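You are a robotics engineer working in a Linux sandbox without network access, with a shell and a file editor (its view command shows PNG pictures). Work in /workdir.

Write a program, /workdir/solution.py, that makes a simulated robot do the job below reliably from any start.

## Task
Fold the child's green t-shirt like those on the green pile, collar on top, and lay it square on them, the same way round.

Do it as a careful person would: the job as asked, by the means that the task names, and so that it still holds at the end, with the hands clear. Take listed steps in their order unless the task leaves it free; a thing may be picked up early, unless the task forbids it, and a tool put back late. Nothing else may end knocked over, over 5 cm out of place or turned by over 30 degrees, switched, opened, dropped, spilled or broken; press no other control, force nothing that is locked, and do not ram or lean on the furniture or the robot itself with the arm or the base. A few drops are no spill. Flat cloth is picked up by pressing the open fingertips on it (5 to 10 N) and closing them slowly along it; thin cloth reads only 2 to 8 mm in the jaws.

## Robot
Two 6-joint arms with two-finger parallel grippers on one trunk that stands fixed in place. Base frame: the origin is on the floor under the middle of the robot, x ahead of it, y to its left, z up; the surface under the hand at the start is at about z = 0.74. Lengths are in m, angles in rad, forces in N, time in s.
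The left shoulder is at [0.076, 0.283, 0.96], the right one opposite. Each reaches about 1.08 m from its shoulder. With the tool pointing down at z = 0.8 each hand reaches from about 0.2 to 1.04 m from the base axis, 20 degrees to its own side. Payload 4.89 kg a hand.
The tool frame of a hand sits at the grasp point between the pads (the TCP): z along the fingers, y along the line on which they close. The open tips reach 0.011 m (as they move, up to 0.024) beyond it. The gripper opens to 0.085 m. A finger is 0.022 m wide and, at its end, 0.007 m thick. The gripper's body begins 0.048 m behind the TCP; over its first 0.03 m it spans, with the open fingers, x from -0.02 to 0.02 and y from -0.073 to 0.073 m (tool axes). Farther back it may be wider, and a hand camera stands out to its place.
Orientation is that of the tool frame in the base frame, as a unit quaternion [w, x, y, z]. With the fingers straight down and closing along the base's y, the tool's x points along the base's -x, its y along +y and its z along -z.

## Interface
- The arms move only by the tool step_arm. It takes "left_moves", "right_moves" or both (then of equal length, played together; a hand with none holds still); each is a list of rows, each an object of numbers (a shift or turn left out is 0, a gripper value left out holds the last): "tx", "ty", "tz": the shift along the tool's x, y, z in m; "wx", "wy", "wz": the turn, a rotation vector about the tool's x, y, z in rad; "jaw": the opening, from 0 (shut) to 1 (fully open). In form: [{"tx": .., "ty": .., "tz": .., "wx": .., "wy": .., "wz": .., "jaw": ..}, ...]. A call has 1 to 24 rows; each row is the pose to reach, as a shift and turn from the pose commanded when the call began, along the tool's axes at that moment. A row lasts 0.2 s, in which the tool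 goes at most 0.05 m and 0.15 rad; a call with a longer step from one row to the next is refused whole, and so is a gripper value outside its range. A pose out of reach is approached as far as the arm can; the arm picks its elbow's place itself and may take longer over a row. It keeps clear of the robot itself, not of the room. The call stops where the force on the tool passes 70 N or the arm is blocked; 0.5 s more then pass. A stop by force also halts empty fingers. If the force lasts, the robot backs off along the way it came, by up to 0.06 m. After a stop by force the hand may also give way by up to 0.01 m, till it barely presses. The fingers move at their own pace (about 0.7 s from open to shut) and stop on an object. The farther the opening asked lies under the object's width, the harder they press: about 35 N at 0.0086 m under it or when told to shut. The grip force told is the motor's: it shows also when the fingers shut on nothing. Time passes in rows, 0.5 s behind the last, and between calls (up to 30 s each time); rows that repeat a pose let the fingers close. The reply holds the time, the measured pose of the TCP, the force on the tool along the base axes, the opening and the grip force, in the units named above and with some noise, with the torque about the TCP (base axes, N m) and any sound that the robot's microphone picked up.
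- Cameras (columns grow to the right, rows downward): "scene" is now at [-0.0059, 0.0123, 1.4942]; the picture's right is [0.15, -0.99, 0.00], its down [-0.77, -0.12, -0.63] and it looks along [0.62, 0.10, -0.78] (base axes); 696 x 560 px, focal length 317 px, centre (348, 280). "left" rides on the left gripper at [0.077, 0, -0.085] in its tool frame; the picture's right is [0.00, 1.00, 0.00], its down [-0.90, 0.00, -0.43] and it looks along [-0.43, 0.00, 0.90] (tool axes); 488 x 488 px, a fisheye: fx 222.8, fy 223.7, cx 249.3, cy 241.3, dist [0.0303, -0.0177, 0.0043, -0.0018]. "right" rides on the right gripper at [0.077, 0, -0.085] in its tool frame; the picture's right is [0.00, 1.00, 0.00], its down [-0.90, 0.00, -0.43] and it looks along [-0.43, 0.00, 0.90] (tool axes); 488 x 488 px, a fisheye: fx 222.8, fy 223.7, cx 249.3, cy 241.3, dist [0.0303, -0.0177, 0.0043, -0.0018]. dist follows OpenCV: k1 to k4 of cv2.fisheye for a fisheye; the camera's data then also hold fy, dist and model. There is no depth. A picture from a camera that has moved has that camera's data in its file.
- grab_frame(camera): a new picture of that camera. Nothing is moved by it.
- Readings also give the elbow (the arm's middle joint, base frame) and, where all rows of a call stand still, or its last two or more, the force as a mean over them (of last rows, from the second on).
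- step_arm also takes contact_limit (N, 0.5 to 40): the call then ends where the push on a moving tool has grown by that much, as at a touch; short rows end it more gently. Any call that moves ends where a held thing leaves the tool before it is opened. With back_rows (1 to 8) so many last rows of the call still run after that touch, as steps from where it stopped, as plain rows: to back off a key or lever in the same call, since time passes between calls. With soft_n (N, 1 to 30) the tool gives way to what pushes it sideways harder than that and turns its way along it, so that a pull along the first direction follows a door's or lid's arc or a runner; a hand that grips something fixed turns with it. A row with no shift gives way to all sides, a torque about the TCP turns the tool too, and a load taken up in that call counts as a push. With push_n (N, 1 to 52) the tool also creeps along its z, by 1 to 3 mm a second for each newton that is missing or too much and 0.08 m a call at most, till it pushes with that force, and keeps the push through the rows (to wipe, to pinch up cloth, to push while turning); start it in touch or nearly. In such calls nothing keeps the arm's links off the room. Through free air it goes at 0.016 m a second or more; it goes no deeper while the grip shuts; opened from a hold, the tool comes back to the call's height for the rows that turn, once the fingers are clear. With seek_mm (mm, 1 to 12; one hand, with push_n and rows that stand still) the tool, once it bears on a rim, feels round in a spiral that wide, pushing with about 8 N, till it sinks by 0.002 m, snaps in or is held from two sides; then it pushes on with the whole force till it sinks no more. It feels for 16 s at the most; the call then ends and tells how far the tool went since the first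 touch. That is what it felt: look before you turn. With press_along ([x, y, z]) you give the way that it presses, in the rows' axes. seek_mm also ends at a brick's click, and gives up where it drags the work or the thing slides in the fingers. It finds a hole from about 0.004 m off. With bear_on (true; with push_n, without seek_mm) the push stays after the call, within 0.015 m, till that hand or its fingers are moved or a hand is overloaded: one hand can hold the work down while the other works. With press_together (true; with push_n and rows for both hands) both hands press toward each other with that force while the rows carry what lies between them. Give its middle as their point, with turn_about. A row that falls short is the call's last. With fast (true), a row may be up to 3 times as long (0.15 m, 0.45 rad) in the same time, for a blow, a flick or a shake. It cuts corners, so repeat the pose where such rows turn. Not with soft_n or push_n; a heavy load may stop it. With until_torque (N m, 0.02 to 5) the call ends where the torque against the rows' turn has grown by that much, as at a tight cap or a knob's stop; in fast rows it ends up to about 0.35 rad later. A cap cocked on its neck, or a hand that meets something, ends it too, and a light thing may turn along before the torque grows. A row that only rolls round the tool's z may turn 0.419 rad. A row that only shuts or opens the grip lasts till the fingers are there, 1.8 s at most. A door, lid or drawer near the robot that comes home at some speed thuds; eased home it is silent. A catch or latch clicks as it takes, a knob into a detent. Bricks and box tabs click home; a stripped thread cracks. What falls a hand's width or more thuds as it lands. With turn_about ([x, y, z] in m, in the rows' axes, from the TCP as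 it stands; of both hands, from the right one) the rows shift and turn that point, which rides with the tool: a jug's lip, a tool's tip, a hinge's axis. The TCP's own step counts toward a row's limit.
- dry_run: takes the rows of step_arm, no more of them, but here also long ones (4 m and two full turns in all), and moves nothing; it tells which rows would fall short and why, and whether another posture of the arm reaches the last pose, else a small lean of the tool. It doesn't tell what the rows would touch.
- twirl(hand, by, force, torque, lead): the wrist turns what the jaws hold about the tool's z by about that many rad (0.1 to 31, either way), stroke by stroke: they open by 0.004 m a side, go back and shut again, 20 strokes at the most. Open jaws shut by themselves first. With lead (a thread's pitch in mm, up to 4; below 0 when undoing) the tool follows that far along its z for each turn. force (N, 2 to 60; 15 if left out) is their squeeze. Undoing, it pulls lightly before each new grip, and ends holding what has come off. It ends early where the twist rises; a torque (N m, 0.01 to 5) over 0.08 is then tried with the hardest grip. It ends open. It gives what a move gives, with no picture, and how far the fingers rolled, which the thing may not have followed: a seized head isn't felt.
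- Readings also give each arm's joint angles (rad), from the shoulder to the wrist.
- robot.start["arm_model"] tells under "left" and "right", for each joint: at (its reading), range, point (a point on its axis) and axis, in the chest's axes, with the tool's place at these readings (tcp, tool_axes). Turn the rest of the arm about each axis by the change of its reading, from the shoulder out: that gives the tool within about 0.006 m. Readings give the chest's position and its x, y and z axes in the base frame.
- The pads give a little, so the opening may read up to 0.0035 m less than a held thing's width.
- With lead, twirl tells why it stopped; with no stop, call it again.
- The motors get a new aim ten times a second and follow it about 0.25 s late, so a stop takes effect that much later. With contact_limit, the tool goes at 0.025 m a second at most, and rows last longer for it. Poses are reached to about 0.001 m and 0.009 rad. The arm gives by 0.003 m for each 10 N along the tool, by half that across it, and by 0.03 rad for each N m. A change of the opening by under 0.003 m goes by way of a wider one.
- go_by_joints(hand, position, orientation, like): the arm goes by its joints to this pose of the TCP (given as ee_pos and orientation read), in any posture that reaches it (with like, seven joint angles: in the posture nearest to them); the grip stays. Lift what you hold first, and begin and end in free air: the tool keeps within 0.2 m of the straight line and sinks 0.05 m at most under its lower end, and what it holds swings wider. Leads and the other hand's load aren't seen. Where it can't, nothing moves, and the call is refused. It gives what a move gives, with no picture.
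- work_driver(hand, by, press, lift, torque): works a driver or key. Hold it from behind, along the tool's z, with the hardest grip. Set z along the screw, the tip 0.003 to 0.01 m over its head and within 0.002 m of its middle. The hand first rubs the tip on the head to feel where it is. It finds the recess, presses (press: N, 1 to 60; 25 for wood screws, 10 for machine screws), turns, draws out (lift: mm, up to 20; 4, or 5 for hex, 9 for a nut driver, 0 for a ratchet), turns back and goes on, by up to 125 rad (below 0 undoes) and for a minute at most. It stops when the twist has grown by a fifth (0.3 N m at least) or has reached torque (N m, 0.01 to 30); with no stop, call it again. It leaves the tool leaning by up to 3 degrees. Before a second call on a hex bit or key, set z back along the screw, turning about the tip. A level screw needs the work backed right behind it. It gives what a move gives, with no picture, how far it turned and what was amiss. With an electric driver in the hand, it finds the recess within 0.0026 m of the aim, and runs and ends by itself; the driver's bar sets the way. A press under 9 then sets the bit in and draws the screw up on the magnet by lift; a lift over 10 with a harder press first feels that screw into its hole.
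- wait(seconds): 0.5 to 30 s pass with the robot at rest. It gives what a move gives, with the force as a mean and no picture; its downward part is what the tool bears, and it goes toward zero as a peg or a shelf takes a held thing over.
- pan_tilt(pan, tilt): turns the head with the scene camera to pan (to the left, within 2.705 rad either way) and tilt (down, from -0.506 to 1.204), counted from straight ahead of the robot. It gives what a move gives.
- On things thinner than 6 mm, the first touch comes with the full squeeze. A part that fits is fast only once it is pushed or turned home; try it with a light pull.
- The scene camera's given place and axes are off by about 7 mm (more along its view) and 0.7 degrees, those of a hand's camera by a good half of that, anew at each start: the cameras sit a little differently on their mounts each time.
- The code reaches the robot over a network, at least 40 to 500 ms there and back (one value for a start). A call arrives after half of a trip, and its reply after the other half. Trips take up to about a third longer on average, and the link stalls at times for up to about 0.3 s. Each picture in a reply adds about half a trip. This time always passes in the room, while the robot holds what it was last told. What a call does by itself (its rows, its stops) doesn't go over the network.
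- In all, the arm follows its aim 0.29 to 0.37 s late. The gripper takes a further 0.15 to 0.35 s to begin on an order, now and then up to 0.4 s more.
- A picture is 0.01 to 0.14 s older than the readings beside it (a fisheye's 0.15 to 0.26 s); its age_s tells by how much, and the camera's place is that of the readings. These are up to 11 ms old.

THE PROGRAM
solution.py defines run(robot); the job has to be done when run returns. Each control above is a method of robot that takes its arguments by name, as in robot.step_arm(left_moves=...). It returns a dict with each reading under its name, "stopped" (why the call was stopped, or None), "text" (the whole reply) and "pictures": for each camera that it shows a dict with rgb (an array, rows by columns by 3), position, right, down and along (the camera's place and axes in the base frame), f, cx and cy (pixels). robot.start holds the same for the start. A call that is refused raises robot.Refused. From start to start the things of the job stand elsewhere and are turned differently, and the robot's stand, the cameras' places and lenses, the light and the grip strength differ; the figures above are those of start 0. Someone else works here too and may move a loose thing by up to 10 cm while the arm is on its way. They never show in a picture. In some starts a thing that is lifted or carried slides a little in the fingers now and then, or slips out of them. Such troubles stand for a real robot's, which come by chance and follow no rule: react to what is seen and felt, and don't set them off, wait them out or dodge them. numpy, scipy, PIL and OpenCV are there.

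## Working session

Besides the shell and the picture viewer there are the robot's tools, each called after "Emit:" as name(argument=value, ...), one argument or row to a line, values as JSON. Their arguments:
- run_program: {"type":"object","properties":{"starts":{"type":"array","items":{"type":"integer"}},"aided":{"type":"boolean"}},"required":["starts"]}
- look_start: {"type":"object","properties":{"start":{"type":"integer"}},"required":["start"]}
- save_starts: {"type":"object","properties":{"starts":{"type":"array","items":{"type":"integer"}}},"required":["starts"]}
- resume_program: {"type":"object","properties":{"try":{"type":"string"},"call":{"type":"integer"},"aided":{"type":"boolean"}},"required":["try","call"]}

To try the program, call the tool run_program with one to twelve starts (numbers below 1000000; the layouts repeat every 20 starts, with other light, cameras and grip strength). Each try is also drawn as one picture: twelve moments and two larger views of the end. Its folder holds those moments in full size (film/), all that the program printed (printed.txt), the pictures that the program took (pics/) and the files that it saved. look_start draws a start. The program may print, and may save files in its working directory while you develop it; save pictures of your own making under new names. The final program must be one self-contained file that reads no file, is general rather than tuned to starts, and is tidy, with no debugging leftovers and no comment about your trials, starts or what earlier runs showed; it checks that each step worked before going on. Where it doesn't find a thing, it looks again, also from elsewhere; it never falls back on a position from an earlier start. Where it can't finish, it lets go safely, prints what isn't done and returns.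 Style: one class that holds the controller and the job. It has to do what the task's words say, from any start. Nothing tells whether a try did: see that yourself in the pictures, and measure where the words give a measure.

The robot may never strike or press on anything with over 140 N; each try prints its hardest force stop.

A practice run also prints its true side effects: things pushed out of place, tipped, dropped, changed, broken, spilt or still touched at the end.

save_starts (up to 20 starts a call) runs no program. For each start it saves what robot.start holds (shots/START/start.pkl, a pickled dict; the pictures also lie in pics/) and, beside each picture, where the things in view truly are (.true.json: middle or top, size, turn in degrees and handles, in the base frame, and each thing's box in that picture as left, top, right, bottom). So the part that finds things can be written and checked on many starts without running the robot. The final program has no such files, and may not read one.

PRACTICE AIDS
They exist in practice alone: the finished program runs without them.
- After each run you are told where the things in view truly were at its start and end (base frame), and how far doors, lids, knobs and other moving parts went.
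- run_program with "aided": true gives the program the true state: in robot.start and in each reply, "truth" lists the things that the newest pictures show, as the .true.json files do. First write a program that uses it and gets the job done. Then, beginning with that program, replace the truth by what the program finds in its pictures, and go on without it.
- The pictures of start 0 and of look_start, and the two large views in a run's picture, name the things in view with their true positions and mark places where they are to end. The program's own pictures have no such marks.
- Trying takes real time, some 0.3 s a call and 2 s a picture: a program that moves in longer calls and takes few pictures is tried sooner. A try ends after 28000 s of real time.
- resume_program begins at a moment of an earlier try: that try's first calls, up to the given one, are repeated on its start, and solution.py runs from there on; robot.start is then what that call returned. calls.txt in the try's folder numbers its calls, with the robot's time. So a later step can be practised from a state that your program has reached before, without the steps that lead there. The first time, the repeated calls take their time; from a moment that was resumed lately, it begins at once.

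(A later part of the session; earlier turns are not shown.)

```bash
cd /workdir; cat main.py
```

```text
"""Fold a T-shirt that lies face up and lay it on the pile of folded ones.

Both hands pinch the shirt along a fold line, lift it until the cloth on either side hangs,
and lay it down so that one part ends beneath the other. That tucks each side under, and
then the lower half, which is laid straight onto the pile.

A place is (x, y, yaw) on the table. In the place of a shirt, u runs toward the collar and
v to the left. The flat shirt's place is the middle of its hem, the pile's is its centre.
"""
import itertools

import cv2
import numpy as np
from scipy import ndimage, optimize
from scipy.spatial.transform import Rotation

HANDS = ("left", "right")
SIGN = {"left": 1, "right": -1}
UP = np.array([0.0, 0.0, 1.0])

TABLE = 0.74                    # height of the table top
TIP = 0.024                     # shut fingertips beyond the TCP
CAMERA = np.array([0.077, 0.0, -0.085])     # hand camera in the tool frame
BODY = 0.17                     # bulk of a gripper behind its fingertips
APART = 0.118                   # least distance between two hands that work side by side
SHOULDER_CLEAR = 0.335          # least x at which that bulk passes the other arm's shoulder
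TUCK_JAW = 0.5                  # opening from which a side of the shirt is pinched
STACK_JAW = 0.6                 # opening from which the narrow shirt is pinched
GATHER = 0.02                   # cloth that each finger sweeps up in a pinch
PRESS = 7.0                     # push of the fingertips in a pinch
HELD = 0.0018                   # least opening with cloth in the jaws
ROLL = 0.008                    # a laid fold's edge lies so far inside its pinch line
SPRING = 0.004                  # a side fold opens by this while the shirt hangs
BEND = 0.007                    # length that the last fold takes up
GRIP_INSET = 0.025              # the narrow shirt is held so far inside its edges
TURN_IN = 0.23                  # each grip on it turns inward by this, which keeps the flaps in

CELL = 0.002                    # grid of the top views
TABLE_GRID = np.stack(np.meshgrid(np.arange(0.1, 1.1, CELL), np.arange(-0.9, 0.7, CELL),
                                  indexing="ij"), -1)
SHIRT_GRID = np.stack(np.meshgrid(np.arange(-0.2, 0.65, CELL),
                                  np.arange(-200, 201) * CELL, indexing="ij"), -1)


class ShirtFolder:
    """The controller and the job. A step that cannot be done raises RuntimeError."""

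    def __init__(self, robot):
        self.robot = robot
        self.state = robot.start
        self.mount = {hand: np.zeros(3) for hand in HANDS}      # camera errors in the tool frame
        self.way_back = None    # poses that lead back to the last pinch
        self.shirt = None       # place of the shirt
        self.outline = None     # the flat shirt on SHIRT_GRID
        self.motif = None       # its print on SHIRT_GRID
        self.lying = None       # the shirt as last seen, on TABLE_GRID
        self.tucked = set()     # sides (+1 left, -1 right) that are folded under
        self.pile = None        # place of the pile
        self.pile_size = None   # its length and width
        self.pile_top = None    # height of its top
        self.pile_shape = None  # its green part on SHIRT_GRID

    # ---------------------------------------------------------------- geometry

    @staticmethod
    def to_table(place, points):
        c, s = np.cos(place[2]), np.sin(place[2])
        return np.asarray(points) @ np.array([[c, s], [-s, c]]) + place[:2]

    @staticmethod
    def to_place(place, points):
        c, s = np.cos(place[2]), np.sin(place[2])
        return (np.asarray(points) - place[:2]) @ np.array([[c, -s], [s, c]])

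    def spot(self, place, u, v, z):
        return np.append(self.to_table(place, (u, v)), z)

    @staticmethod
    def sample(image, grid, points):
        """Values of an image that lies on a grid, at these points; 0 outside it."""
        index = np.moveaxis((points - grid[0, 0]) / CELL, -1, 0)
        return ndimage.map_coordinates(np.asarray(image, np.float32), index, order=1)

    @staticmethod
    def depth_in(mask):
        """Distance from the edge of a mask, positive inside."""
        return CELL * (ndimage.distance_transform_edt(mask) - ndimage.distance_transform_edt(~mask))

    @staticmethod
    def pointing(yaw, pitch=0.0, splay=0.0, turn=0.0):
        """Fingers down and closing across the heading yaw + turn.

        Pitch leans the wrist along the heading yaw, splay leans it to the left of that.
        """
        return (Rotation.from_euler("ZYX", [yaw, pitch, -splay])
                * Rotation.from_euler("z", turn) * Rotation.from_euler("y", np.pi))

    # ------------------------------------------------------------------ motion

    def pose(self, hand):
        w, x, y, z = self.state[hand + "_orientation"]
        return np.array(self.state[hand + "_ee_pos"]), Rotation.from_quat([x, y, z, w])

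    def rows(self, paths, jaws=None):
        """Poses in the base frame as the rows of one call."""
        moves = {}
        for hand, poses in paths.items():
            origin, axes = self.pose(hand)
            moves[hand + "_moves"] = rows = []
            for i, (position, rotation) in enumerate(poses):
                values = (*axes.inv().apply(position - origin), *(axes.inv() * rotation).as_rotvec())
                rows.append(dict(zip(("tx", "ty", "tz", "wx", "wy", "wz"), map(float, values))))
                if jaws is not None:
                    rows[-1]["jaw"] = float(jaws[i])
        return moves

    def in_reach(self, paths):
        return "every row is in reach" in self.robot.dry_run(**self.rows(paths))["text"]

    def move(self, paths, step=0.045, jaw=None, **options):
        """Take the hands through their poses together. Tells whether they got to the end."""
        last = {hand: self.pose(hand) for hand in paths}
        fine = {hand: [] for hand in paths}
        for goals in zip(*paths.values()):
            legs = {hand: (goal[0] - last[hand][0], (last[hand][1].inv() * goal[1]).as_rotvec())
                    for hand, goal in zip(paths, goals)}
            count = max(max(np.linalg.norm(shift) / step, np.linalg.norm(turn) / 0.13)
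                        for shift, turn in legs.values())
            for part in np.linspace(0, 1, int(count) + 2)[1:]:
                for hand, (shift, turn) in legs.items():
                    fine[hand].append((last[hand][0] + part * shift,
                                       last[hand][1] * Rotation.from_rotvec(part * turn)))
            last = dict(zip(paths, goals))
        total = len(next(iter(fine.values())))
        for chunk in np.array_split(np.arange(total), -(-total // 23)):
            settled = [*chunk, chunk[-1]]
            part = {hand: [poses[i] for i in settled] for hand, poses in fine.items()}
            jaws = None if jaw is None else [jaw] * len(settled)
            self.state = self.robot.step_arm(**self.rows(part, jaws), **options)
            if self.state["stopped"] or any(
                    np.linalg.norm(self.pose(hand)[0] - poses[-1][0]) > 0.025
                    for hand, poses in part.items()):
                return False
        return True

    def drawn_back(self, distance):
        poses = {hand: self.pose(hand) for hand in HANDS}
        return {hand: [(position - distance * rotation.apply(UP), rotation)]
                for hand, (position, rotation) in poses.items()}

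    def holding(self):
        return [hand for hand in HANDS if HELD < self.state[hand + "_width"] < 0.018]

    def let_go(self):
        """Open just enough to free the cloth, and rise clear of it."""
        if min(self.state[hand + "_width"] for hand in HANDS) < 0.02:
            self.move(self.drawn_back(0.003), jaw=0.3)
        if not self.move(self.drawn_back(0.1), step=0.03):
            for hand in HANDS[::-1]:
                position, rotation = self.pose(hand)
                self.move({hand: [(position + (0.06, 0, 0.08), rotation)]}, step=0.03)

    def carry(self, paths, step=0.03):
        """Move with the cloth. Tells whether both hands got to the end with it."""
        return self.move(paths, step, jaw=0) and len(self.holding()) == 2

    def put_back(self):
        """Take what the hands still hold back to where it was pinched, and let go there."""
        if self.holding():
            self.move(self.way_back, step=0.03, jaw=0)
        self.let_go()

    # ------------------------------------------------------------------ vision

    def picture(self, camera):
        picture = self.robot.grab_frame(camera=camera)["pictures"][camera]
        if camera in HANDS:
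            picture["position"] = picture["position"] + self.pose(camera)[1].apply(self.mount[camera])
        return picture

    @staticmethod
    def top_view(picture, height=TABLE + 0.002):
        """A picture laid on a level plane: masks of green cloth, other bright things, all seen."""
        rays = np.dstack([TABLE_GRID, np.full(TABLE_GRID.shape[:2], height)]) - picture["position"]
        x, y, z = (rays @ np.asarray(picture[axis]) for axis in ("right", "down", "along"))
        if picture.get("model") == "fisheye":
            radius = np.hypot(x, y) + 1e-9
            angle = np.minimum(np.arctan2(radius, z), 1.3)
            bent = angle * np.polyval([*picture["dist"][::-1], 1.0], angle ** 2)
            x, y = x * bent / radius, y * bent / radius
            fingers = y > 0.1 + 0.7 * np.maximum(np.abs(x) - 0.5, 0)
            seen = (angle < 1.1) & ~fingers
        else:
            seen = z > 0.05
            x, y = x / np.maximum(z, 0.05), y / np.maximum(z, 0.05)
        column = picture["cx"] + picture["f"] * x
        row = picture["cy"] + picture.get("fy", picture["f"]) * y
        rgb = cv2.GaussianBlur(np.asarray(picture["rgb"], np.float32), (0, 0), 0.7)
        seen &= (column > 1) & (column < rgb.shape[1] - 2) & (row > 1) & (row < rgb.shape[0] - 2)
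        rgb = cv2.remap(rgb, column.astype(np.float32), row.astype(np.float32), cv2.INTER_LINEAR)
        level = rgb[..., 1] + 1.0
        red, blue = rgb[..., 0] / level, rgb[..., 2] / level
        wood = seen & (red > 1.05) & (blue < 0.8) & (level > 60)
        wood_red = np.median(red[wood]) if wood.any() else 1.2
        wood_level = np.median(level[wood]) if wood.any() else 150.0
        cloth = seen & (red < 0.84 * wood_red) & (blue < 0.72) & (level > 12)
        cloth = ndimage.binary_opening(cloth, np.ones((2, 2)))
        other = seen & ~cloth & (level > 0.25 * wood_level)
        return {"cloth": cloth, "other": other, "seen": seen, "eye": np.asarray(picture["position"])}

    @staticmethod
    def pieces(cloth):
        """The separate pieces of cloth, largest first; those that barely touch are parted."""
        solid = ndimage.binary_fill_holes(ndimage.binary_closing(cloth, np.ones((11, 11))))
        cores, count = ndimage.label(ndimage.distance_transform_edt(solid) * CELL > 0.03)
        if not count:
            return []
        distance, nearest = ndimage.distance_transform_edt(cores == 0, return_indices=True)
        owner = cores[tuple(nearest)] * (solid & (distance * CELL < 0.075))
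        found = []
        for label in range(1, count + 1):
            parts, _ = ndimage.label(owner == label)
            found.append(parts == parts[cores == label][0])
        return sorted(found, key=np.sum, reverse=True)

    def piece_near(self, view, centre):
        found = [(np.linalg.norm(TABLE_GRID[piece].mean(0) - centre), i, piece)
                 for i, piece in enumerate(self.pieces(view["cloth"]))]
        return min(found)[2] if found and min(found)[0] < 0.2 else None

    @staticmethod
    def print_on(view, piece):
        """The print on a piece of cloth, or None."""
        motif = ndimage.binary_erosion(piece, iterations=3) & ~view["cloth"]
        groups, count = ndimage.label(ndimage.binary_dilation(motif, iterations=4))
        if not count:
            return None
        motif &= groups == 1 + np.argmax(ndimage.sum(motif, groups, range(1, count + 1)))
        return motif if motif.sum() * CELL ** 2 > 0.001 else None

    @staticmethod
    def wholly_seen(view, piece):
        return view["seen"][ndimage.binary_dilation(piece, iterations=3)].all()

    def spot_things(self, pictures):
        """Rough centres of the shirt and of the pile, or None."""
        views = [self.top_view(picture) for picture in pictures]
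        found = self.pieces(np.any([view["cloth"] for view in views], axis=0))
        white = np.any([view["other"] for view in views], axis=0)
        printed = [piece for piece in found
                   if (white & ndimage.binary_erosion(piece, iterations=10)).sum() * CELL ** 2 > 5e-4]
        if len(printed) < 2 or printed[0].sum() * CELL ** 2 < 0.1:
            return None
        return [TABLE_GRID[piece].mean(0) for piece in printed[:2]]

    def search(self):
        """Rough centres of the shirt and of the pile, looking from elsewhere if need be."""
        found = self.spot_things(self.state["pictures"].values())
        for pan, spread in ((0.0, 0.3), (-0.4, 0.5), (0.4, 0.15)):
            if found:
                break
            self.move({hand: [(np.array([0.55, SIGN[hand] * spread, 1.15]), self.pointing(0))]
                       for hand in HANDS}, jaw=1)
            self.state = self.robot.pan_tilt(pan=pan, tilt=0.95)
            found = self.spot_things([self.picture(camera) for camera in ("scene", *HANDS)])
        if not found:
            raise RuntimeError("the flat shirt and the pile were not both found")
        return found

    def hover(self, targets, rotations):
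        """Put the hands' cameras over points of the table, at a distance each, if in reach."""
        paths = {hand: [(np.append(centre, TABLE) - rotation.apply(CAMERA + distance * UP), rotation)
                        for rotation in rotations]
                 for hand, (centre, distance) in targets.items()}
        if not (self.in_reach(paths) and self.move(paths, jaw=1)):
            return False
        self.state = self.robot.wait(seconds=0.5)
        return True

    def look_over(self, targets):
        if not any(self.hover(targets, [self.pointing(0, pitch)]) for pitch in (0.0, -0.25, -0.5, 0.25)):
            raise RuntimeError("no pose was found from which to look")

    def true_cameras(self, targets):
        """Find how far the hands' cameras sit off: turned round, each errs the other way."""
        seen = {hand: [] for hand in targets}
        for turn in (np.pi / 2, -np.pi / 2):
            if not self.hover(targets, [self.pointing(0), self.pointing(0, turn=turn)]):
                return
            for hand, (centre, _) in targets.items():
                view = self.top_view(self.picture(hand))
                piece = self.piece_near(view, centre)
                motif = None if piece is None else self.print_on(view, piece)
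                if motif is not None and self.wholly_seen(view, motif):
                    seen[hand].append(np.append(TABLE_GRID[motif].mean(0), 0))
< truncated lines 296-356 >
...w + 2 * CELL, height
        self.pile_shape = self.sample(piece & views[0]["cloth"], TABLE_GRID,
                                      self.to_table(self.pile, SHIRT_GRID)) > 0.5
        return True

    def fit(self, view, shape, guess, where=True):
        """The place near the guess at which a shape on SHIRT_GRID best covers the green."""
        green = (view["cloth"] * 1.0 - view["other"]) * where
        depth = self.depth_in(shape)
        band = np.abs(depth) < 0.012
        pivot = SHIRT_GRID[shape].mean(0)
        points, signs = SHIRT_GRID[band] - pivot, np.sign(depth[band])
        start = np.append(self.to_table(guess, pivot), guess[2])

        rough = ndimage.gaussian_filter(green, 2.5)
        shifts = np.mgrid[-0.13:0.131:0.01, -0.13:0.131:0.01].reshape(2, -1).T
        every = max(1, len(points) // 600)
        best = (-np.inf, start)
        for turn in np.arange(-0.45, 0.46, 0.05):
            laid = self.to_table(start + (0, 0, turn), points[::every])
            scores = self.sample(rough, TABLE_GRID, laid + shifts[:, None]) @ signs[::every]
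            if scores.max() > best[0]:
                best = (scores.max(), start + (*shifts[scores.argmax()], turn))

        fine = ndimage.gaussian_filter(green, 1.0).astype(np.float32)
        place = optimize.minimize(
            lambda at: -self.sample(fine, TABLE_GRID, self.to_table(at, points)) @ signs / len(signs),
            best[1], method="Nelder-Mead",
            options={"initial_simplex": best[1] + np.vstack([np.zeros(3), np.diag([0.005, 0.005, 0.03])]),
                     "xatol": 3e-4, "fatol": 1e-4}).x
        return np.append(self.to_table(place, -pivot), place[2])

    def fold_line(self):
        """How far from the shirt's middle its sides are pinched."""
        return self.pile_size[1] / 2 - SPRING

    def shape(self, tucked):
        """The shirt from above with these sides folded under, on SHIRT_GRID."""
        shape = self.outline.copy()
        for side in tucked:
            shape &= side * SHIRT_GRID[..., 1] < self.fold_line() - ROLL
        return shape

    def top_edge(self, v):
        """Distance from the hem to the top edge of the flat shirt."""
        return SHIRT_GRID[..., 0][self.outline & (np.abs(SHIRT_GRID[..., 1] - v) < CELL)].max()

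    def misfit(self, piece, shape, place):
        """Area by which a piece of cloth and a shape at this place clearly differ."""
        lying = self.sample(piece, TABLE_GRID, self.to_table(place, SHIRT_GRID)) > 0.5
        depth = self.depth_in(shape)
        return ((lying & (depth < -0.015)) | (~lying & (depth > 0.015))).sum() * CELL ** 2

    def shirt_centre(self):
        return self.to_table(self.shirt, SHIRT_GRID[self.outline].mean(0))

    def look_at_both(self, shirt, pile):
        """A top view around the first point, and two pictures around the second."""
        self.look_over({"left": (shirt, 0.46), "right": (pile + (0, 0.1), 0.38)})
        view, first = self.top_view(self.picture("left")), self.picture("right")
        self.look_over({"right": (pile - (0, 0.02), 0.38)})
        return view, [first, self.picture("right")]

    def first_look(self):
        """Learn the flat shirt and the pile from above."""
        shirt, pile = self.search()
        self.true_cameras({"left": (shirt, 0.46), "right": (pile + (0, 0.08), 0.38)})
        for _ in range(4):
            view, pictures = self.look_at_both(shirt, pile)
            if self.learn_shirt(view, shirt) and self.measure_pile(pictures, pile):
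                return
            self.state["pictures"] = {camera: self.picture(camera) for camera in ("scene", *HANDS)}
            shirt, pile = self.search()
        raise RuntimeError("the flat shirt and the pile could not be made out")

    def survey(self):
        """Find where the shirt lies and which sides are under. Tells whether it lies neatly."""
        centre = self.shirt_centre()
        for _ in range(3):
            self.look_over({"left": (centre, 0.46), "right": (self.pile[:2], 0.38)})
            view = self.top_view(self.picture("left"))
            piece = self.piece_near(view, centre)
            if piece is None:
                centre = self.search()[0]
            elif self.wholly_seen(view, piece):
                break
            else:
                centre = TABLE_GRID[piece].mean(0)
        else:
            raise RuntimeError("the shirt is not in view")
        guess = self.shirt + (*(TABLE_GRID[piece].mean(0) - self.shirt_centre()), 0)
        readings = []
        for tucked in ((), (1,), (-1,), (1, -1)):
            shape = self.shape(tucked)
            place = self.fit(view, shape & ~self.motif, guess)
            readings.append((self.misfit(piece, shape, place), tucked, place))
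        fault, tucked, self.shirt = min(readings, key=lambda reading: reading[0])
        self.tucked, self.lying = set(tucked), piece
        self.pile = self.fit(self.top_view(self.picture("right"), self.pile_top),
                             self.pile_shape, self.pile)
        return fault < 0.003

    def shirt_still_there(self):
        """Whether the hands, down on the shirt, see it where it was last seen from above."""
        depth = self.depth_in(self.lying)
        plain = self.sample(self.depth_in(self.motif) + 0.03, SHIRT_GRID,
                            self.to_place(self.shirt, TABLE_GRID)) < 0
        off_pile = np.any(np.abs(self.to_place(self.pile, TABLE_GRID)) > self.pile_size / 2 + 0.02, -1)
        fault = 0
        for hand in HANDS:
            view = self.top_view(self.picture(hand))
            foot, height = view["eye"][:2], view["eye"][2] - TABLE
            near = np.linalg.norm(TABLE_GRID - foot, axis=-1) < 0.27
            green = TABLE_GRID[view["cloth"] & near & off_pile]
            inside = [self.sample(depth, TABLE_GRID, foot + (green - foot) * (1 - rise / height))
                      for rise in (0, 0.012, 0.024)]
            fault += (np.max(inside, axis=0) < -0.016).sum()
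            fault += (view["other"] & near & plain & (depth > 0.018)).sum()
        return fault * CELL ** 2 < 0.0006

    # --------------------------------------------------------------------- job

    def approach(self, grips):
        """The way down to the table at these points, with the hands so turned."""
        return {hand: [(point + height * UP, rotation) for height in (0.13, 0.03)]
                for hand, (point, rotation) in grips.items()}

    def pinch(self, grips, sweep, jaw):
        """Pinch up the cloth with both hands, which move by sweep as they shut."""
        if self.move(self.approach(grips), jaw=jaw):
            for _ in range(3):
                self.state = self.robot.step_arm(left_moves=[{}] * 5, right_moves=[{}] * 5, push_n=PRESS)
                if all(self.state[hand + "_force"][2] > 0.4 * PRESS for hand in HANDS):
                    break
            if self.shirt_still_there():
                parts = np.minimum(np.arange(1, 9) / 7, 1)
                paths = {hand: [(self.pose(hand)[0] + part * sweep, self.pose(hand)[1]) for part in parts]
                         for hand in HANDS}
                self.state = self.robot.step_arm(**self.rows(paths, jaw * (1 - parts)), push_n=PRESS)
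                self.way_back = {hand: [(self.pose(hand)[0] + 0.007 * UP, grips[hand][1])] for hand in HANDS}
                if len(self.holding()) == 2:
                    return True
        self.let_go()
        return False

    def tuck(self, side):
        """Fold one side under. The hands end where they pinched, so the rest is not dragged."""
        line = self.fold_line()
        swing = 2 * line - 0.023
        stations = ((0.045, 0.04), (0.55 * swing, 0.1), (swing, 0.15), (swing - 0.005, 0.13),
                    (0.07, 0.038), (GATHER, 0.009))
        ends = (self.top_edge(line) - 0.028, 0.025)
        order = HANDS if self.to_table(self.shirt, (ends[0], side * 0.03))[1] > 0 else HANDS[::-1]
        for lean, hands in itertools.product((0.0, 0.2, 0.35), (order, order[::-1])):
            grips, paths, trial = {}, {}, {}
            for hand, u, pitch in zip(hands, ends, (-lean, 0.0)):
                rotation = self.pointing(self.shirt[2], pitch)
                u += TIP * np.sin(pitch)
                grips[hand] = (self.spot(self.shirt, u, side * line, TABLE), rotation)
                paths[hand] = [(self.spot(self.shirt, u, side * (line - inward), TABLE + TIP + rise), rotation)
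                               for inward, rise in stations]
                spare = self.spot(self.shirt, 0.02 * (hand == hands[0]), 0, 0) - self.spot(self.shirt, 0, 0, 0)
                trial[hand] = [(position + spare, rotation)
                               for position, _ in self.approach(grips)[hand] + paths[hand]]
            if self.in_reach(trial):
                break
        else:
            raise RuntimeError("a side of the shirt is out of reach")
        sweep = self.spot(self.shirt, 0, -side * GATHER, 0) - self.spot(self.shirt, 0, 0, 0)
        if self.pinch(grips, sweep, TUCK_JAW):
            if self.carry(paths, step=0.025):
                self.let_go()
            else:
                self.put_back()

    def ridge(self, place, u, height, pitch=0.0, splays=(2 * TURN_IN, 0.0)):
        """Poses of both hands on a fold across the shirt, with the fingertips at u and height."""
        poses, v = {}, max(self.fold_line() - ROLL - GRIP_INSET, APART / 2)
        for hand, splay in zip(HANDS, splays):
            rotation = self.pointing(place[2], pitch, splay, -SIGN[hand] * np.pi / 2)
            tip = self.spot(place, u, SIGN[hand] * v, height)
            poses[hand] = (tip - TIP * rotation.apply(UP), rotation)
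        return poses

    @staticmethod
    def chain(*stations):
        return {hand: [station[hand] for station in stations] for hand in HANDS}

    def plan_drape(self, hang):
        """Stations from hanging over the pile's far edge to lying at its near edge, or None.

        The hands lean as little as lets them go a little beyond both ends and rise again.
        """
        far, near = 0.01 + self.pile_size[0] / 2, 0.032 - self.pile_size[0] / 2
        way = [(far, hang + 0.045), *np.linspace((far, hang), (near + 0.025, 0.042), 4), (near, 0.022)]
        aside = self.pile - (0, 0.008, 0)
        least = np.arcsin(np.clip((SHOULDER_CLEAR - self.spot(self.pile, near, 0, 0)[0]) / BODY, -1, 0.75))

        def stations(place, points, pitches, splay):
            return [self.ridge(place, u, self.pile_top + rise, pitch, (splay, 0.0))
                    for (u, rise), pitch in zip(points, pitches)]

        def feasible(points, pitches, splay):
            return self.in_reach(self.chain(*stations(aside, points, pitches, splay)))

        for splay in 2 * TURN_IN + np.array([0.0, 0.15, 0.3, 0.45]):
            first = next((pitch for pitch in (0.0, -0.25, -0.45, -0.6, -0.8)
                          if feasible([(far + 0.015, hang + 0.045)], [pitch], splay)), None)
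            for last in () if first is None else (max(least, 0.0), max(least, -0.3), max(least, 0.0) + 0.2):
                pitches = [first, *np.linspace(first, last, 4), last]
                beyond = [(near - 0.008, 0.018), (near - 0.008 + 0.1 * np.sin(last), 0.018 + 0.1 * np.cos(last))]
                if feasible(way + beyond, pitches + [last] * 2, splay):
                    return stations(self.pile, way, pitches, splay)
        return None

    def pile_moved(self):
        """Look past the hanging shirt at the pile, and take its new place if it has one."""
        view = self.top_view(self.picture("right"), self.pile_top)
        hands = self.to_place(self.pile, self.pose("right")[0][:2])[0]
        before = self.to_place(self.pile, TABLE_GRID)[..., 0] < hands - 0.06
        place = self.fit(view, self.pile_shape, self.pile, before)
        if np.linalg.norm(place[:2] - self.pile[:2]) < 0.018 and abs(place[2] - self.pile[2]) < 0.08:
            return False
        self.pile = place
        return True

    def drape(self, hang):
        """Carry the hanging shirt to the pile and lay it from the far edge to the near one."""
        for _ in range(3):
            stations = self.plan_drape(hang)
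            if stations is None:
                raise RuntimeError("the pile is out of reach")
            if not self.carry(self.chain(stations[0])):
                return False
            if not self.pile_moved():
                break
        if not self.carry(self.chain(*stations[1:-1]), step=0.02):
            return False
        self.move(self.chain(stations[-1]), step=0.02, jaw=0, contact_limit=3)
        return True

    def stack(self):
        """Lift the narrow shirt across its middle and lay it on the pile, lower half beneath."""
        line = SHIRT_GRID[..., 0][self.outline].max() - self.pile_size[0] + BEND
        hang = line - 0.016
        grips = self.ridge(self.shirt, line, TABLE - TIP, splays=(TURN_IN, TURN_IN))
        if not self.pinch(grips, np.zeros(3), STACK_JAW):
            return False
        lifted = self.chain(self.ridge(self.shirt, line, self.pile_top + hang + 0.045))
        if self.carry(lifted):
            self.way_back = {hand: lifted[hand] + self.way_back[hand] for hand in HANDS}
            if self.drape(hang):
                self.let_go()
                return True
        self.put_back()
        return False

    def inspect(self):
        """The pile has to look as before, only higher, and the shirt's old place to be bare."""
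        place, size, top = self.pile, self.pile_size, self.pile_top
        for _ in range(2):
            view, pictures = self.look_at_both(self.shirt_centre(), place[:2])
            if self.measure_pile(pictures, place[:2]):
                break
        else:
            raise RuntimeError("the shirt cannot be made out on the pile")
        if self.pile_top < top + 0.005:
            raise RuntimeError("the shirt does not lie on the pile")
        if np.any(np.abs(self.pile_size - size) > 0.05):
            raise RuntimeError("the shirt is not folded to the size of the others")
        if np.linalg.norm(self.pile[:2] - place[:2]) > 0.03 or np.cos(self.pile[2] - place[2]) < 0.98:
            raise RuntimeError("the shirt does not lie square on the pile")

    def run(self):
        try:
            self.first_look()
            for _ in range(8):
                if len(self.tucked) < 2:
                    self.tuck(-1 if 1 in self.tucked else 1)
                elif self.stack():
                    self.inspect()
                    return
                if not self.survey():
                    raise RuntimeError("the shirt is rumpled")
            raise RuntimeError("the shirt could not be folded")
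        except (RuntimeError, self.robot.Refused) as trouble:
            print("Not done:", trouble)
            if self.holding():
                self.put_back()


def run(robot):
    ShirtFolder(robot).run()
```

```bash
cd /workdir; sed -n 285,365p main.py; cat dev.py; cat met.py; cat fin.py
```

```text
        """Find how far the hands' cameras sit off: turned round, each errs the other way."""
        seen = {hand: [] for hand in targets}
        for turn in (np.pi / 2, -np.pi / 2):
            if not self.hover(targets, [self.pointing(0), self.pointing(0, turn=turn)]):
                return
            for hand, (centre, _) in targets.items():
                view = self.top_view(self.picture(hand))
                piece = self.piece_near(view, centre)
                motif = None if piece is None else self.print_on(view, piece)
                if motif is not None and self.wholly_seen(view, motif):
                    seen[hand].append(np.append(TABLE_GRID[motif].mean(0), 0))
        for hand, points in seen.items():
            if len(points) == 2 and np.linalg.norm(points[0] - points[1]) < 0.04:
                self.mount[hand] = self.pose(hand)[1].inv().apply(points[0] - points[1]) / 2

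    def learn_shirt(self, view, centre):
        """Take place, outline and print from a view of the flat shirt."""
        piece = self.piece_near(view, centre)
        motif = None if piece is None else self.print_on(view, piece)
        if motif is None or not self.wholly_seen(view, piece):
            return False
        points = TABLE_GRID[piece][::7]
        middle = points.mean(0)

        def lopsided(yaw):
            place = np.append(middle, yaw)
            mirrored = self.to_table(place, self.to_place(place, points) * (1, -1))
            return 1 - self.sample(piece, TABLE_GRID, mirrored).mean()

        toward = TABLE_GRID[motif].mean(0) - middle
        yaw = min(np.arctan2(toward[1], toward[0]) + np.arange(-0.4, 0.4, 0.004), key=lopsided)
        if lopsided(yaw) > 0.04:
            return False
        place = np.append(middle, yaw)
        u, v = self.to_place(place, TABLE_GRID[piece]).T
        self.shirt = np.append(self.to_table(place, (u[np.abs(v) < 0.03].min(), 0)), yaw)
        cells = self.to_table(self.shirt, SHIRT_GRID)
        outline = self.sample(piece, TABLE_GRID, cells)
        self.outline = outline + outline[:, ::-1] > 1
        self.motif = self.sample(motif, TABLE_GRID, cells) > 0.5
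        self.lying = piece
        return True

    def measure_pile(self, pictures, centre):
        """Take the pile's height from the parallax of its print, then its place and size."""
        height = TABLE + 0.04
        for _ in range(2):
            views = [self.top_view(picture, height) for picture in pictures]
            found = [self.piece_near(view, centre) for view in views]
            if any(piece is None or not self.wholly_seen(view, piece)
                   for view, piece in zip(views, found)):
                return False
            motifs = [self.print_on(view, piece) for view, piece in zip(views, found)]
            if any(motif is None for motif in motifs):
                return False
            base, points = views[1]["eye"][:2] - views[0]["eye"][:2], TABLE_GRID[motifs[0]]
            target = ndimage.gaussian_filter(motifs[1].astype(np.float32), 1.0)
            parts = np.arange(-0.4, 0.3, 0.003)
            match = self.sample(target, TABLE_GRID, points + parts[:, None, None] * base).mean(1)
            part = parts[match.argmax()]
            height += (views[0]["eye"][2] - height) * part / (part - 1)
            if match.max() < 0.5 or not 0.005 < height - TABLE < 0.15:
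                return False
        piece, middle = found[0] & found[1], TABLE_GRID[motifs[0] | motifs[1]].mean(0)
        toward = TABLE_GRID[piece].mean(0) - middle
        _, _, angle = cv2.minAreaRect(TABLE_GRID[motifs[0] | motifs[1]].astype(np.float32))
        yaw = max(np.radians(angle) + np.pi / 2 * np.arange(-3, 3),
                  key=lambda a: toward @ (np.cos(a), np.sin(a)) - 1e-6 * abs(a))
        local = self.to_place(np.append(middle, yaw), TABLE_GRID[piece])
        low, high = np.percentile(local, (0.1, 99.9), axis=0)
        self.pile = np.append(self.to_table(np.append(middle, yaw), (low + high) / 2), yaw)
        self.pile_size, self.pile_top = high - low + 2 * CELL, height
        self.pile_shape = self.sample(piece & views[0]["cloth"], TABLE_GRID,
                                      self.to_table(self.pile, SHIRT_GRID)) > 0.5
        return True

    def fit(self, view, shape, guess, where=True):
        """The place near the guess at which a shape on SHIRT_GRID best covers the green."""
        green = (view["cloth"] * 1.0 - view["other"]) * where
        depth = self.depth_in(shape)
        band = np.abs(depth) < 0.012


# ---- practice logging (not part of the final program)
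import time as _time, builtins as _b
_log = open("log.txt", "w")
def print(*a, **k):
    k.pop("flush", None); _b.print(*a, file=_log, flush=True, **k)
    if a and str(a[0]).startswith(("Not", "VAR", "The ")): _b.print(*a)
np.set_printoptions(precision=4, suppress=True, linewidth=200)
class _Spy:
    def __init__(self, robot):
        self.r = robot; self.start = robot.start; self.Refused = robot.Refused; self.t0 = _time.time(); self.n = 0; self.last = {}
    def __getattr__(self, name):
        f = getattr(self.r, name)
        def call(**kw):
            s = f(**kw); self.n += 1
            ex = [l for l in s["text"].split("\n") if not l.startswith(("left_", "right_", "chest", "head", "time_s", "left joints", "right joints"))]
            if name == "dry_run":
                print("   #%d dry" % self.n, " / ".join(e[:110] for e in ex))
            elif name == "grab_frame":
                print("   #%d pic" % self.n, kw["camera"])
                for t in s.get("truth", []):
                    if t["name"] == "green t-shirt": d = (t["centre"], t["own_corners"], t["neck"], t["top_z"])
                    elif t["name"].startswith("folded") and t["centre"][2] > 0.76: d = (t["centre"], t["yaw"])
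                    else: continue
                    if self.last.get(t["name"]) != d: print("      truth", t["name"], *d)
                    self.last[t["name"]] = d
            else:
                print("   #%d %s t=%.1f real=%.0f" % (self.n, name[:4], s["time_s"], _time.time() - self.t0), s["stopped"] or "",
                      *["| %s %s Fz%.1f w%.4f g%.0f" % (h[0], np.round(s[h + "_ee_pos"], 3), s[h + "_force"][2], s[h + "_width"], s[h + "_grasp_force"]) for h in HANDS], ex or "", flush=True)
            return s
        return call
def _wrap(name):
    f = getattr(ShirtFolder, name)
    def g(self, *a, **k):
        if name in _STEPS: print(">>", name, [x for x in a if isinstance(x, (int, float, str))])
        r = f(self, *a, **k)
        print("<<", name, "->", r if isinstance(r, (bool, float, np.floating, np.bool_, type(None), np.ndarray)) and np.size(r) < 9 else "...",
              *(["shirt", self.shirt, self.tucked, "pile", self.pile, self.pile_size, self.pile_top] if name in _STEPS else []), flush=True)
        return r
    setattr(ShirtFolder, name, g)
_STEPS = ("first_look", "survey", "tuck", "stack", "spread", "inspect")
for _n in _STEPS + ("misfit", "fit", "shirt_still_there", "pile_moved", "pinch", "learn_shirt", "measure_pile"):
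    if hasattr(ShirtFolder, _n): _wrap(_n)
_run = run
def run(robot):
    _run(_Spy(robot))
# usage: met.py runprefix - size and place of the packet from the last right picture, against the true pile
import sys, glob, re, json, geo, cv2, numpy as np, main as M
F = M.ShirtFolder
for d in [d for p in sys.argv[1].split(',') for d in sorted(glob.glob(f'runs/{p}*'))]:
    n = int(d.split('start')[1]) % 20
    t = json.load(open(f'shots/{n}/pics/000_scene.true.json'))['things']
    c = np.array([x['centre'] for x in t if x['name'].startswith('folded') and x['centre'][2] > 0.76][0])
    fs = sorted(glob.glob(d + '/pics/*_right.png')); out = []
    for f, z in ((fs[2], 0.772), (fs[-1], 0.79)):
        v = F.top_view(geo.load(f), z); pc = min(F.pieces(v['cloth']), key=lambda p: np.linalg.norm(M.TABLE_GRID[p].mean(0) - c[:2]))
        P = M.TABLE_GRID[pc]; lo, hi = P.min(0), P.max(0); mo = F.print_on(v, pc)
        a = 0 if mo is None else cv2.minAreaRect(M.TABLE_GRID[mo].astype("f4"))[2]
        out.append((hi - lo + 0.002, (lo + hi) / 2, (a + 45) % 90 - 45, pc.sum()))
    (s0, c0, a0, n0), (s1, c1, a1, n1) = out
    line = '%s size %.3f x %.3f ratio %.2f %.2f area %.2f off %+.3f %+.3f yaw %+.0f' % (d[5:], *s1, *(s1 / s0), n1 / n0, *(c1 - c0), a1 - a0)
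    try:
        L = open(d + '/log.txt').read(); g = re.findall(r'truth green t-shirt (\[.*?\]) (\[\[.*?\]\]) (\[.*?\]) (\S+)', L)[-1]
        mid, co, ne, tz = [np.array(eval(x)) for x in g]
        line += ' | mid %+.3f hem %+.3f neck %+.3f z %.3f hemz %.3f top %.3f ' % (mid[0] - c[0], co[:2, 0].mean() - c[0], ne[0] - c[0], ne[2], co[:2, 2].mean(), tz) + re.findall(r'VAR \d+ (.*)', L)[0].replace("'", "")
    except Exception: pass
    print(line)
# usage: fin.py out runprefix [index from the end]  - last right-hand picture of each try, laid flat around the true pile
import sys, glob, re, json, geo, cv2, numpy as np
from PIL import Image
out = sys.argv[1]; ims = []
dirs = [d for p in sys.argv[2].split(',') for d in sorted(glob.glob(f'runs/{p}*'))]
for d in dirs:
    n = int(d.split('start')[1]) % 20
    t = json.load(open(f'shots/{n}/pics/000_scene.true.json')); t = t if isinstance(t, list) else t['things']
    c = [x['centre'] for x in t if x['name'].startswith('folded') and x['centre'][2] > 0.76][0]
    f = sorted(glob.glob(d + '/pics/*_right.png'))[-int(sys.argv[3]) if len(sys.argv) > 3 else -1]
    r = 0.0008; h = 0.16
    im = geo.top(geo.load(f), 0.795, c[0] - h, c[0] + h, c[1] - h, c[1] + h, r).copy()[:400, :400]
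    im = (255 * (im / 255.) ** 0.75).astype('u1')
    cv2.rectangle(im, (int((h - 0.0945) / r), int((h - 0.1145) / r)), (int((h + 0.0945) / r), int((h + 0.1145) / r)), (0, 0, 255), 1)
    cv2.putText(im, d[5:], (4, 14), 0, 0.5, (255, 255, 255)); ims.append(im)
while len(ims) % 4: ims.append(np.zeros_like(ims[0]))
Image.fromarray(np.vstack([np.hstack(ims[i:i + 4]) for i in range(0, len(ims), 4)])).save(out)
```

```bash
cd /workdir; cp main.py main_v4.py; sed -i 's|far, near = 0.01 + self.pile_size\[0\] / 2, 0.032 - self.pile_size\[0\] / 2|far, near = 0.015 + self.pile_size[0] / 2, 0.037 - self.pile_size[0] / 2|' main.py; grep -n "far, near" main.py; sed -i 's/(fs\[2\], 0.772)/(fs[4], 0.772)/' met.py; cat main.py dev.py > solution.py; python -c "import solution"; ls runs/023_start212/pics; cat est.py
```

```text
549:        far, near = 0.015 + self.pile_size[0] / 2, 0.037 - self.pile_size[0] / 2
000_left.json
000_left.png
000_right.json
000_right.png
000_scene.json
000_scene.png
005_left.json
005_left.png
006_right.json
006_right.png
012_left.json
012_left.png
013_right.json
013_right.png
019_left.json
019_left.png
020_right.json
020_right.png
024_right.json
024_right.png
# usage: est.py prefix - first estimates against the truth
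import sys, re, glob, json, numpy as np
rows = []
for d in [d for p in sys.argv[1].split(',') for d in sorted(glob.glob(f'runs/{p}*'))]:
    n = int(d.split('start')[1]) % 20
    T = json.load(open(f'shots/{n}/pics/000_scene.true.json'))['things']
    m = re.search(r'first_look.*shirt \[(.*?)\] \S+ pile \[(.*?)\] \[(.*?)\] (\S+)', open(d + '/log.txt').read())
    s, p, z = [np.array(m[i].split(), float) for i in (1, 2, 3)]
    co = np.array(T[0]['own_corners'])[:, :2]; hem = co[:2].mean(0); a = np.arctan2(*(co[2:].mean(0) - hem)[::-1])
    nrm = np.array([-np.sin(a), np.cos(a)]); ax = np.array([np.cos(a), np.sin(a)]); mid = s[:2] + 0.224 * np.array([np.cos(s[2]), np.sin(s[2])]) - hem
    c = [x['centre'] for x in T if x['name'].startswith('folded') and x['centre'][2] > 0.76][0]
    rows.append([(s[:2] - hem) @ nrm, mid @ nrm, mid @ ax - 0.224, s[2] - a, *(p[:2] - c[:2]), p[2], *z, float(m[4])])
    print(d[5:], 'hem v %+.4f mid v %+.4f u %+.4f yaw %+.3f | pile %+.4f %+.4f yaw %.3f size %.3f %.3f top %.3f' % tuple(rows[-1]))
np.set_printoptions(precision=4, suppress=True, linewidth=200); print(np.mean(rows, 0)); print(np.std(rows, 0))
```

Emit:
run_program(
  starts=[240,241,242,243,244,245,246,247,248,249,250,251],
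)

```text
start 240: the program ran to its end; ended at 118 s after 66 calls; force stops 0; side effects: none; picture: runs/024_start240/film.png
truly, at the start (base frame, m): green t-shirt middle [0.639, 0.088, 0.742], its own corners (two of the hem, then the upper outer ends) [[0.382, 0.212, 0.742], [0.44, -0.116, 0.742], [0.795, -0.141, 0.743], [0.708, 0.356, 0.743]], the middle of its top edge [0.839, 0.123, 0.742], 100% lying open; folded green t-shirt middle [0.5, -0.35, 0.771], turned -89.0 degrees; folded green t-shirt middle [0.51, -0.346, 0.75], turned -91.0 degrees
truly, at the end (base frame, m): green t-shirt middle [0.5, -0.346, 0.801], its own corners (two of the hem, then the upper outer ends) [[0.594, -0.328, 0.783], [0.586, -0.377, 0.792], [0.543, -0.313, 0.806], [0.535, -0.361, 0.787]], the middle of its top edge [0.596, -0.343, 0.788], 23% lying open; folded green t-shirt middle [0.5, -0.35, 0.771], turned -89.0 degrees; folded green t-shirt middle [0.51, -0.346, 0.75], turned -91.0 degrees

start 241: the program ran to its end; ended at 106 s after 71 calls; force stops 0; side effects: none; picture: runs/024_start241/film.png
truly, at the start (base frame, m): green t-shirt middle [0.51, -0.017, 0.742], its own corners (two of the hem, then the upper outer ends) [[0.303, 0.18, 0.742], [0.258, -0.15, 0.742], [0.589, -0.282, 0.743], [0.658, 0.218, 0.743]], the middle of its top edge [0.711, -0.044, 0.742], 100% lying open; folded green t-shirt middle [0.4, -0.45, 0.771], turned -89.0 degrees; folded green t-shirt middle [0.41, -0.446, 0.75], turned -91.0 degrees; short divider middle [0.52, 0.548, 0.761], turned 0.0 degrees; divider holder middle [0.52, 0.57, 0.747], turned 0.0 degrees; long divider middle [0.52, 0.595, 0.761], turned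 0.0 degrees
truly, at the end (base frame, m): green t-shirt middle [0.397, -0.451, 0.798], its own corners (two of the hem, then the upper outer ends) [[0.501, -0.422, 0.786], [0.498, -0.478, 0.788], [0.431, -0.416, 0.801], [0.442, -0.494, 0.796]], the middle of its top edge [0.492, -0.444, 0.797], 23% lying open; folded green t-shirt middle [0.4, -0.45, 0.771], turned -89.0 degrees; folded green t-shirt middle [0.41, -0.446, 0.75], turned -91.0 degrees

start 242: the program ran to its end; ended at 102 s after 67 calls; force stops 0; side effects: none; picture: runs/024_start242/film.png
truly, at the start (base frame, m): green t-shirt middle [0.554, -0.041, 0.742], its own corners (two of the hem, then the upper outer ends) [[0.317, 0.118, 0.742], [0.329, -0.215, 0.742], [0.678, -0.289, 0.743], [0.66, 0.215, 0.743]], the middle of its top edge [0.757, -0.034, 0.742], 100% lying open; folded green t-shirt middle [0.4, -0.5, 0.771], turned -89.0 degrees; folded green t-shirt middle [0.41, -0.496, 0.75], turned -91.0 degrees
truly, at the end (base frame, m): green t-shirt middle [0.413, -0.502, 0.798], its own corners (two of the hem, then the upper outer ends) [[0.497, -0.459, 0.804], [0.519, -0.535, 0.78], [0.453, -0.466, 0.817], [0.474, -0.499, 0.802]], the middle of its top edge [0.508, -0.494, 0.79], 25% lying open; folded green t-shirt middle [0.4, -0.5, 0.771], turned -89.0 degrees; folded green t-shirt middle [0.41, -0.496, 0.75], turned -91.0 degrees

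start 243: the program ran to its end; ended at 125 s after 71 calls; force stops 0; side effects: none; picture: runs/024_start243/film.png
truly, at the start (base frame, m): green t-shirt middle [0.547, 0.035, 0.742], its own corners (two of the hem, then the upper outer ends) [[0.325, 0.213, 0.742], [0.307, -0.119, 0.742], [0.648, -0.223, 0.743], [0.675, 0.28, 0.743]], the middle of its top edge [0.75, 0.024, 0.742], 100% lying open; folded green t-shirt middle [0.4, -0.4, 0.771], turned -89.0 degrees; folded green t-shirt middle [0.41, -0.396, 0.75], turned -91.0 degrees
truly, at the end (base frame, m): green t-shirt middle [0.397, -0.401, 0.799], its own corners (two of the hem, then the upper outer ends) [[0.518, -0.357, 0.783], [0.507, -0.439, 0.798], [0.419, -0.366, 0.795], [0.434, -0.442, 0.796]], the middle of its top edge [0.496, -0.397, 0.798], 23% lying open; folded green t-shirt middle [0.4, -0.4, 0.771], turned -89.0 degrees; folded green t-shirt middle [0.41, -0.396, 0.75], turned -91.0 degrees

start 244: the program ran to its end; ended at 111 s after 71 calls; force stops 0; side effects: none; picture: runs/024_start244/film.png
truly, at the start (base frame, m): green t-shirt middle [0.613, -0.026, 0.742], its own corners (two of the hem, then the upper outer ends) [[0.374, 0.129, 0.742], [0.39, -0.204, 0.742], [0.739, -0.273, 0.743], [0.716, 0.231, 0.743]], the middle of its top edge [0.816, -0.017, 0.742], 100% lying open; folded green t-shirt middle [0.45, -0.45, 0.771], turned -89.0 degrees; short divider middle [0.57, 0.548, 0.761], turned 0.0 degrees; folded green t-shirt middle [0.46, -0.445, 0.75], turned -91.0 degrees; divider holder middle [0.57, 0.57, 0.747], turned 0.0 degrees; long divider middle [0.57, 0.595, 0.761], turned 0.0 degrees
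truly, at the end (base frame, m): green t-shirt middle [0.451, -0.447, 0.799], its own corners (two of the hem, then the upper outer ends) [[0.564, -0.418, 0.786], [0.55, -0.458, 0.79], [0.478, -0.422, 0.802], [0.487, -0.462, 0.799]], the middle of its top edge [0.547, -0.445, 0.801], 24% lying open; folded green t-shirt middle [0.45, -0.45, 0.771], turned -89.0 degrees; folded green t-shirt middle [0.46, -0.445, 0.75], turned -91.0 degrees

start 245: the program ran to its end; ended at 123 s after 72 calls; force stops 0; side effects: none; picture: runs/024_start245/film.png
truly, at the start (base frame, m): green t-shirt middle [0.587, 0.008, 0.742], its own corners (two of the hem, then the upper outer ends) [[0.347, 0.163, 0.742], [0.364, -0.17, 0.742], [0.714, -0.238, 0.743], [0.689, 0.266, 0.743]], the middle of its top edge [0.79, 0.019, 0.742], 100% lying open; folded green t-shirt middle [0.5, -0.45, 0.771], turned -89.0 degrees; folded green t-shirt middle [0.51, -0.446, 0.75], turned -91.0 degrees; short divider middle [0.62, 0.548, 0.761], turned 0.0 degrees
truly, at the end (base frame, m): green t-shirt middle [0.497, -0.45, 0.798], its own corners (two of the hem, then the upper outer ends) [[0.607, -0.431, 0.786], [0.621, -0.501, 0.787], [0.515, -0.427, 0.801], [0.518, -0.519, 0.794]], the middle of its top edge [0.593, -0.442, 0.813], 23% lying open; folded green t-shirt middle [0.5, -0.45, 0.771], turned -89.0 degrees; folded green t-shirt middle [0.51, -0.446, 0.75], turned -91.0 degrees

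start 246: the program ran to its end; ended at 108 s after 66 calls; force stops 0; side effects: none; picture: runs/024_start246/film.png
truly, at the start (base frame, m): green t-shirt middle [0.508, 0.068, 0.742], its own corners (two of the hem, then the upper outer ends) [[0.255, 0.199, 0.742], [0.305, -0.131, 0.742], [0.651, -0.163, 0.741], [0.585, 0.334, 0.742]], the middle of its top edge [0.709, 0.097, 0.742], 100% lying open; folded green t-shirt middle [0.4, -0.4, 0.771], turned -89.0 degrees; folded green t-shirt middle [0.41, -0.396, 0.75], turned -91.0 degrees
truly, at the end (base frame, m): green t-shirt middle [0.388, -0.401, 0.8], its own corners (two of the hem, then the upper outer ends) [[0.501, -0.363, 0.789], [0.49, -0.407, 0.791], [0.418, -0.387, 0.804], [0.402, -0.471, 0.794]], the middle of its top edge [0.492, -0.406, 0.798], 23% lying open; folded green t-shirt middle [0.4, -0.4, 0.771], turned -89.0 degrees; folded green t-shirt middle [0.41, -0.396, 0.75], turned -91.0 degrees

start 247: the program ran to its end; ended at 125 s after 75 calls; force stops 0; side effects: none; picture: runs/024_start247/film.png
truly, at the start (base frame, m): green t-shirt middle [0.609, 0.144, 0.742], its own corners (two of the hem, then the upper outer ends) [[0.398, 0.336, 0.742], [0.36, 0.005, 0.742], [0.694, -0.119, 0.743], [0.752, 0.382, 0.743]], the middle of its top edge [0.811, 0.121, 0.742], 100% lying open; folded green t-shirt middle [0.45, -0.3, 0.771], turned -89.0 degrees; folded green t-shirt middle [0.46, -0.296, 0.75], turned -91.0 degrees; short divider middle [0.57, 0.698, 0.761], turned 0.0 degrees
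truly, at the end (base frame, m): green t-shirt middle [0.447, -0.305, 0.796], its own corners (two of the hem, then the upper outer ends) [[0.551, -0.268, 0.784], [0.567, -0.367, 0.785], [0.469, -0.294, 0.795], [0.482, -0.358, 0.791]], the middle of its top edge [0.542, -0.308, 0.802], 24% lying open; folded green t-shirt middle [0.45, -0.3, 0.771], turned -89.0 degrees; folded green t-shirt middle [0.46, -0.296, 0.75], turned -91.0 degrees

start 248: the program ran to its end; ended at 134 s after 71 calls; force stops 0; side effects: none; picture: runs/024_start248/film.png
truly, at the start (base frame, m): green t-shirt middle [0.53, 0.006, 0.742], its own corners (two of the hem, then the upper outer ends) [[0.303, 0.178, 0.742], [0.295, -0.155, 0.742], [0.639, -0.249, 0.743], [0.651, 0.255, 0.743]], the middle of its top edge [0.733, 0.001, 0.742], 100% lying open; folded green t-shirt middle [0.45, -0.4, 0.771], turned -89.0 degrees; folded green t-shirt middle [0.46, -0.396, 0.75], turned -91.0 degrees; short divider middle [0.57, 0.598, 0.761], turned 0.0 degrees
truly, at the end (base frame, m): green t-shirt middle [0.448, -0.397, 0.8], its own corners (two of the hem, then the upper outer ends) [[0.557, -0.372, 0.79], [0.555, -0.441, 0.79], [0.486, -0.398, 0.811], [0.466, -0.337, 0.791]], the middle of its top edge [0.548, -0.398, 0.811], 23% lying open; folded green t-shirt middle [0.45, -0.4, 0.771], turned -89.0 degrees; folded green t-shirt middle [0.46, -0.396, 0.75], turned -91.0 degrees

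start 249: the program ran to its end; ended at 116 s after 71 calls; force stops 0; side effects: none; picture: runs/024_start249/film.png
truly, at the start (base frame, m): green t-shirt middle [0.535, -0.001, 0.742], its own corners (two of the hem, then the upper outer ends) [[0.33, 0.197, 0.742], [0.282, -0.132, 0.742], [0.612, -0.267, 0.743], [0.685, 0.232, 0.743]], the middle of its top edge [0.736, -0.03, 0.742], 100% lying open; folded green t-shirt middle [0.4, -0.45, 0.771], turned -89.0 degrees; folded green t-shirt middle [0.41, -0.446, 0.75], turned -91.0 degrees; short divider middle [0.52, 0.548, 0.761], turned 0.0 degrees
truly, at the end (base frame, m): green t-shirt middle [0.398, -0.445, 0.799], its own corners (two of the hem, then the upper outer ends) [[0.494, -0.435, 0.787], [0.501, -0.467, 0.788], [0.431, -0.412, 0.81], [0.452, -0.482, 0.798]], the middle of its top edge [0.498, -0.439, 0.806], 23% lying open; folded green t-shirt middle [0.4, -0.45, 0.771], turned -89.0 degrees; folded green t-shirt middle [0.41, -0.446, 0.75], turned -91.0 degrees

start 250: the program ran to its end; ended at 132 s after 66 calls; force stops 0; side effects: none; picture: runs/024_start250/film.png
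truly, at the start (base frame, m): green t-shirt middle [0.642, 0.077, 0.742], its own corners (two of the hem, then the upper outer ends) [[0.385, 0.2, 0.742], [0.444, -0.128, 0.742], [0.8, -0.151, 0.743], [0.71, 0.346, 0.743]], the middle of its top edge [0.842, 0.113, 0.742], 100% lying open; folded green t-shirt middle [0.5, -0.35, 0.771], turned -89.0 degrees; folded green t-shirt middle [0.51, -0.346, 0.75], turned -91.0 degrees; short divider middle [0.62, 0.648, 0.761], turned 0.0 degrees
truly, at the end (base frame, m): green t-shirt middle [0.495, -0.345, 0.8], its own corners (two of the hem, then the upper outer ends) [[0.595, -0.327, 0.784], [0.593, -0.366, 0.792], [0.533, -0.309, 0.798], [0.533, -0.363, 0.799]], the middle of its top edge [0.598, -0.347, 0.788], 23% lying open; folded green t-shirt middle [0.5, -0.35, 0.771], turned -89.0 degrees; folded green t-shirt middle [0.51, -0.346, 0.75], turned -91.0 degrees

start 251: the program ran to its end; ended at 124 s after 71 calls; force stops 0; side effects: none; picture: runs/024_start251/film.png
truly, at the start (base frame, m): green t-shirt middle [0.473, 0.063, 0.742], its own corners (two of the hem, then the upper outer ends) [[0.279, 0.272, 0.742], [0.213, -0.054, 0.742], [0.535, -0.207, 0.743], [0.636, 0.287, 0.743]], the middle of its top edge [0.672, 0.022, 0.742], 100% lying open; folded green t-shirt middle [0.35, -0.4, 0.771], turned -89.0 degrees; folded green t-shirt middle [0.36, -0.396, 0.75], turned -91.0 degrees; short divider middle [0.47, 0.598, 0.761], turned 0.0 degrees
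truly, at the end (base frame, m): green t-shirt middle [0.345, -0.395, 0.798], its own corners (two of the hem, then the upper outer ends) [[0.45, -0.351, 0.786], [0.45, -0.419, 0.789], [0.382, -0.354, 0.802], [0.384, -0.446, 0.794]], the middle of its top edge [0.438, -0.39, 0.801], 23% lying open; folded green t-shirt middle [0.35, -0.4, 0.771], turned -89.0 degrees; folded green t-shirt middle [0.36, -0.396, 0.75], turned -91.0 degrees
```

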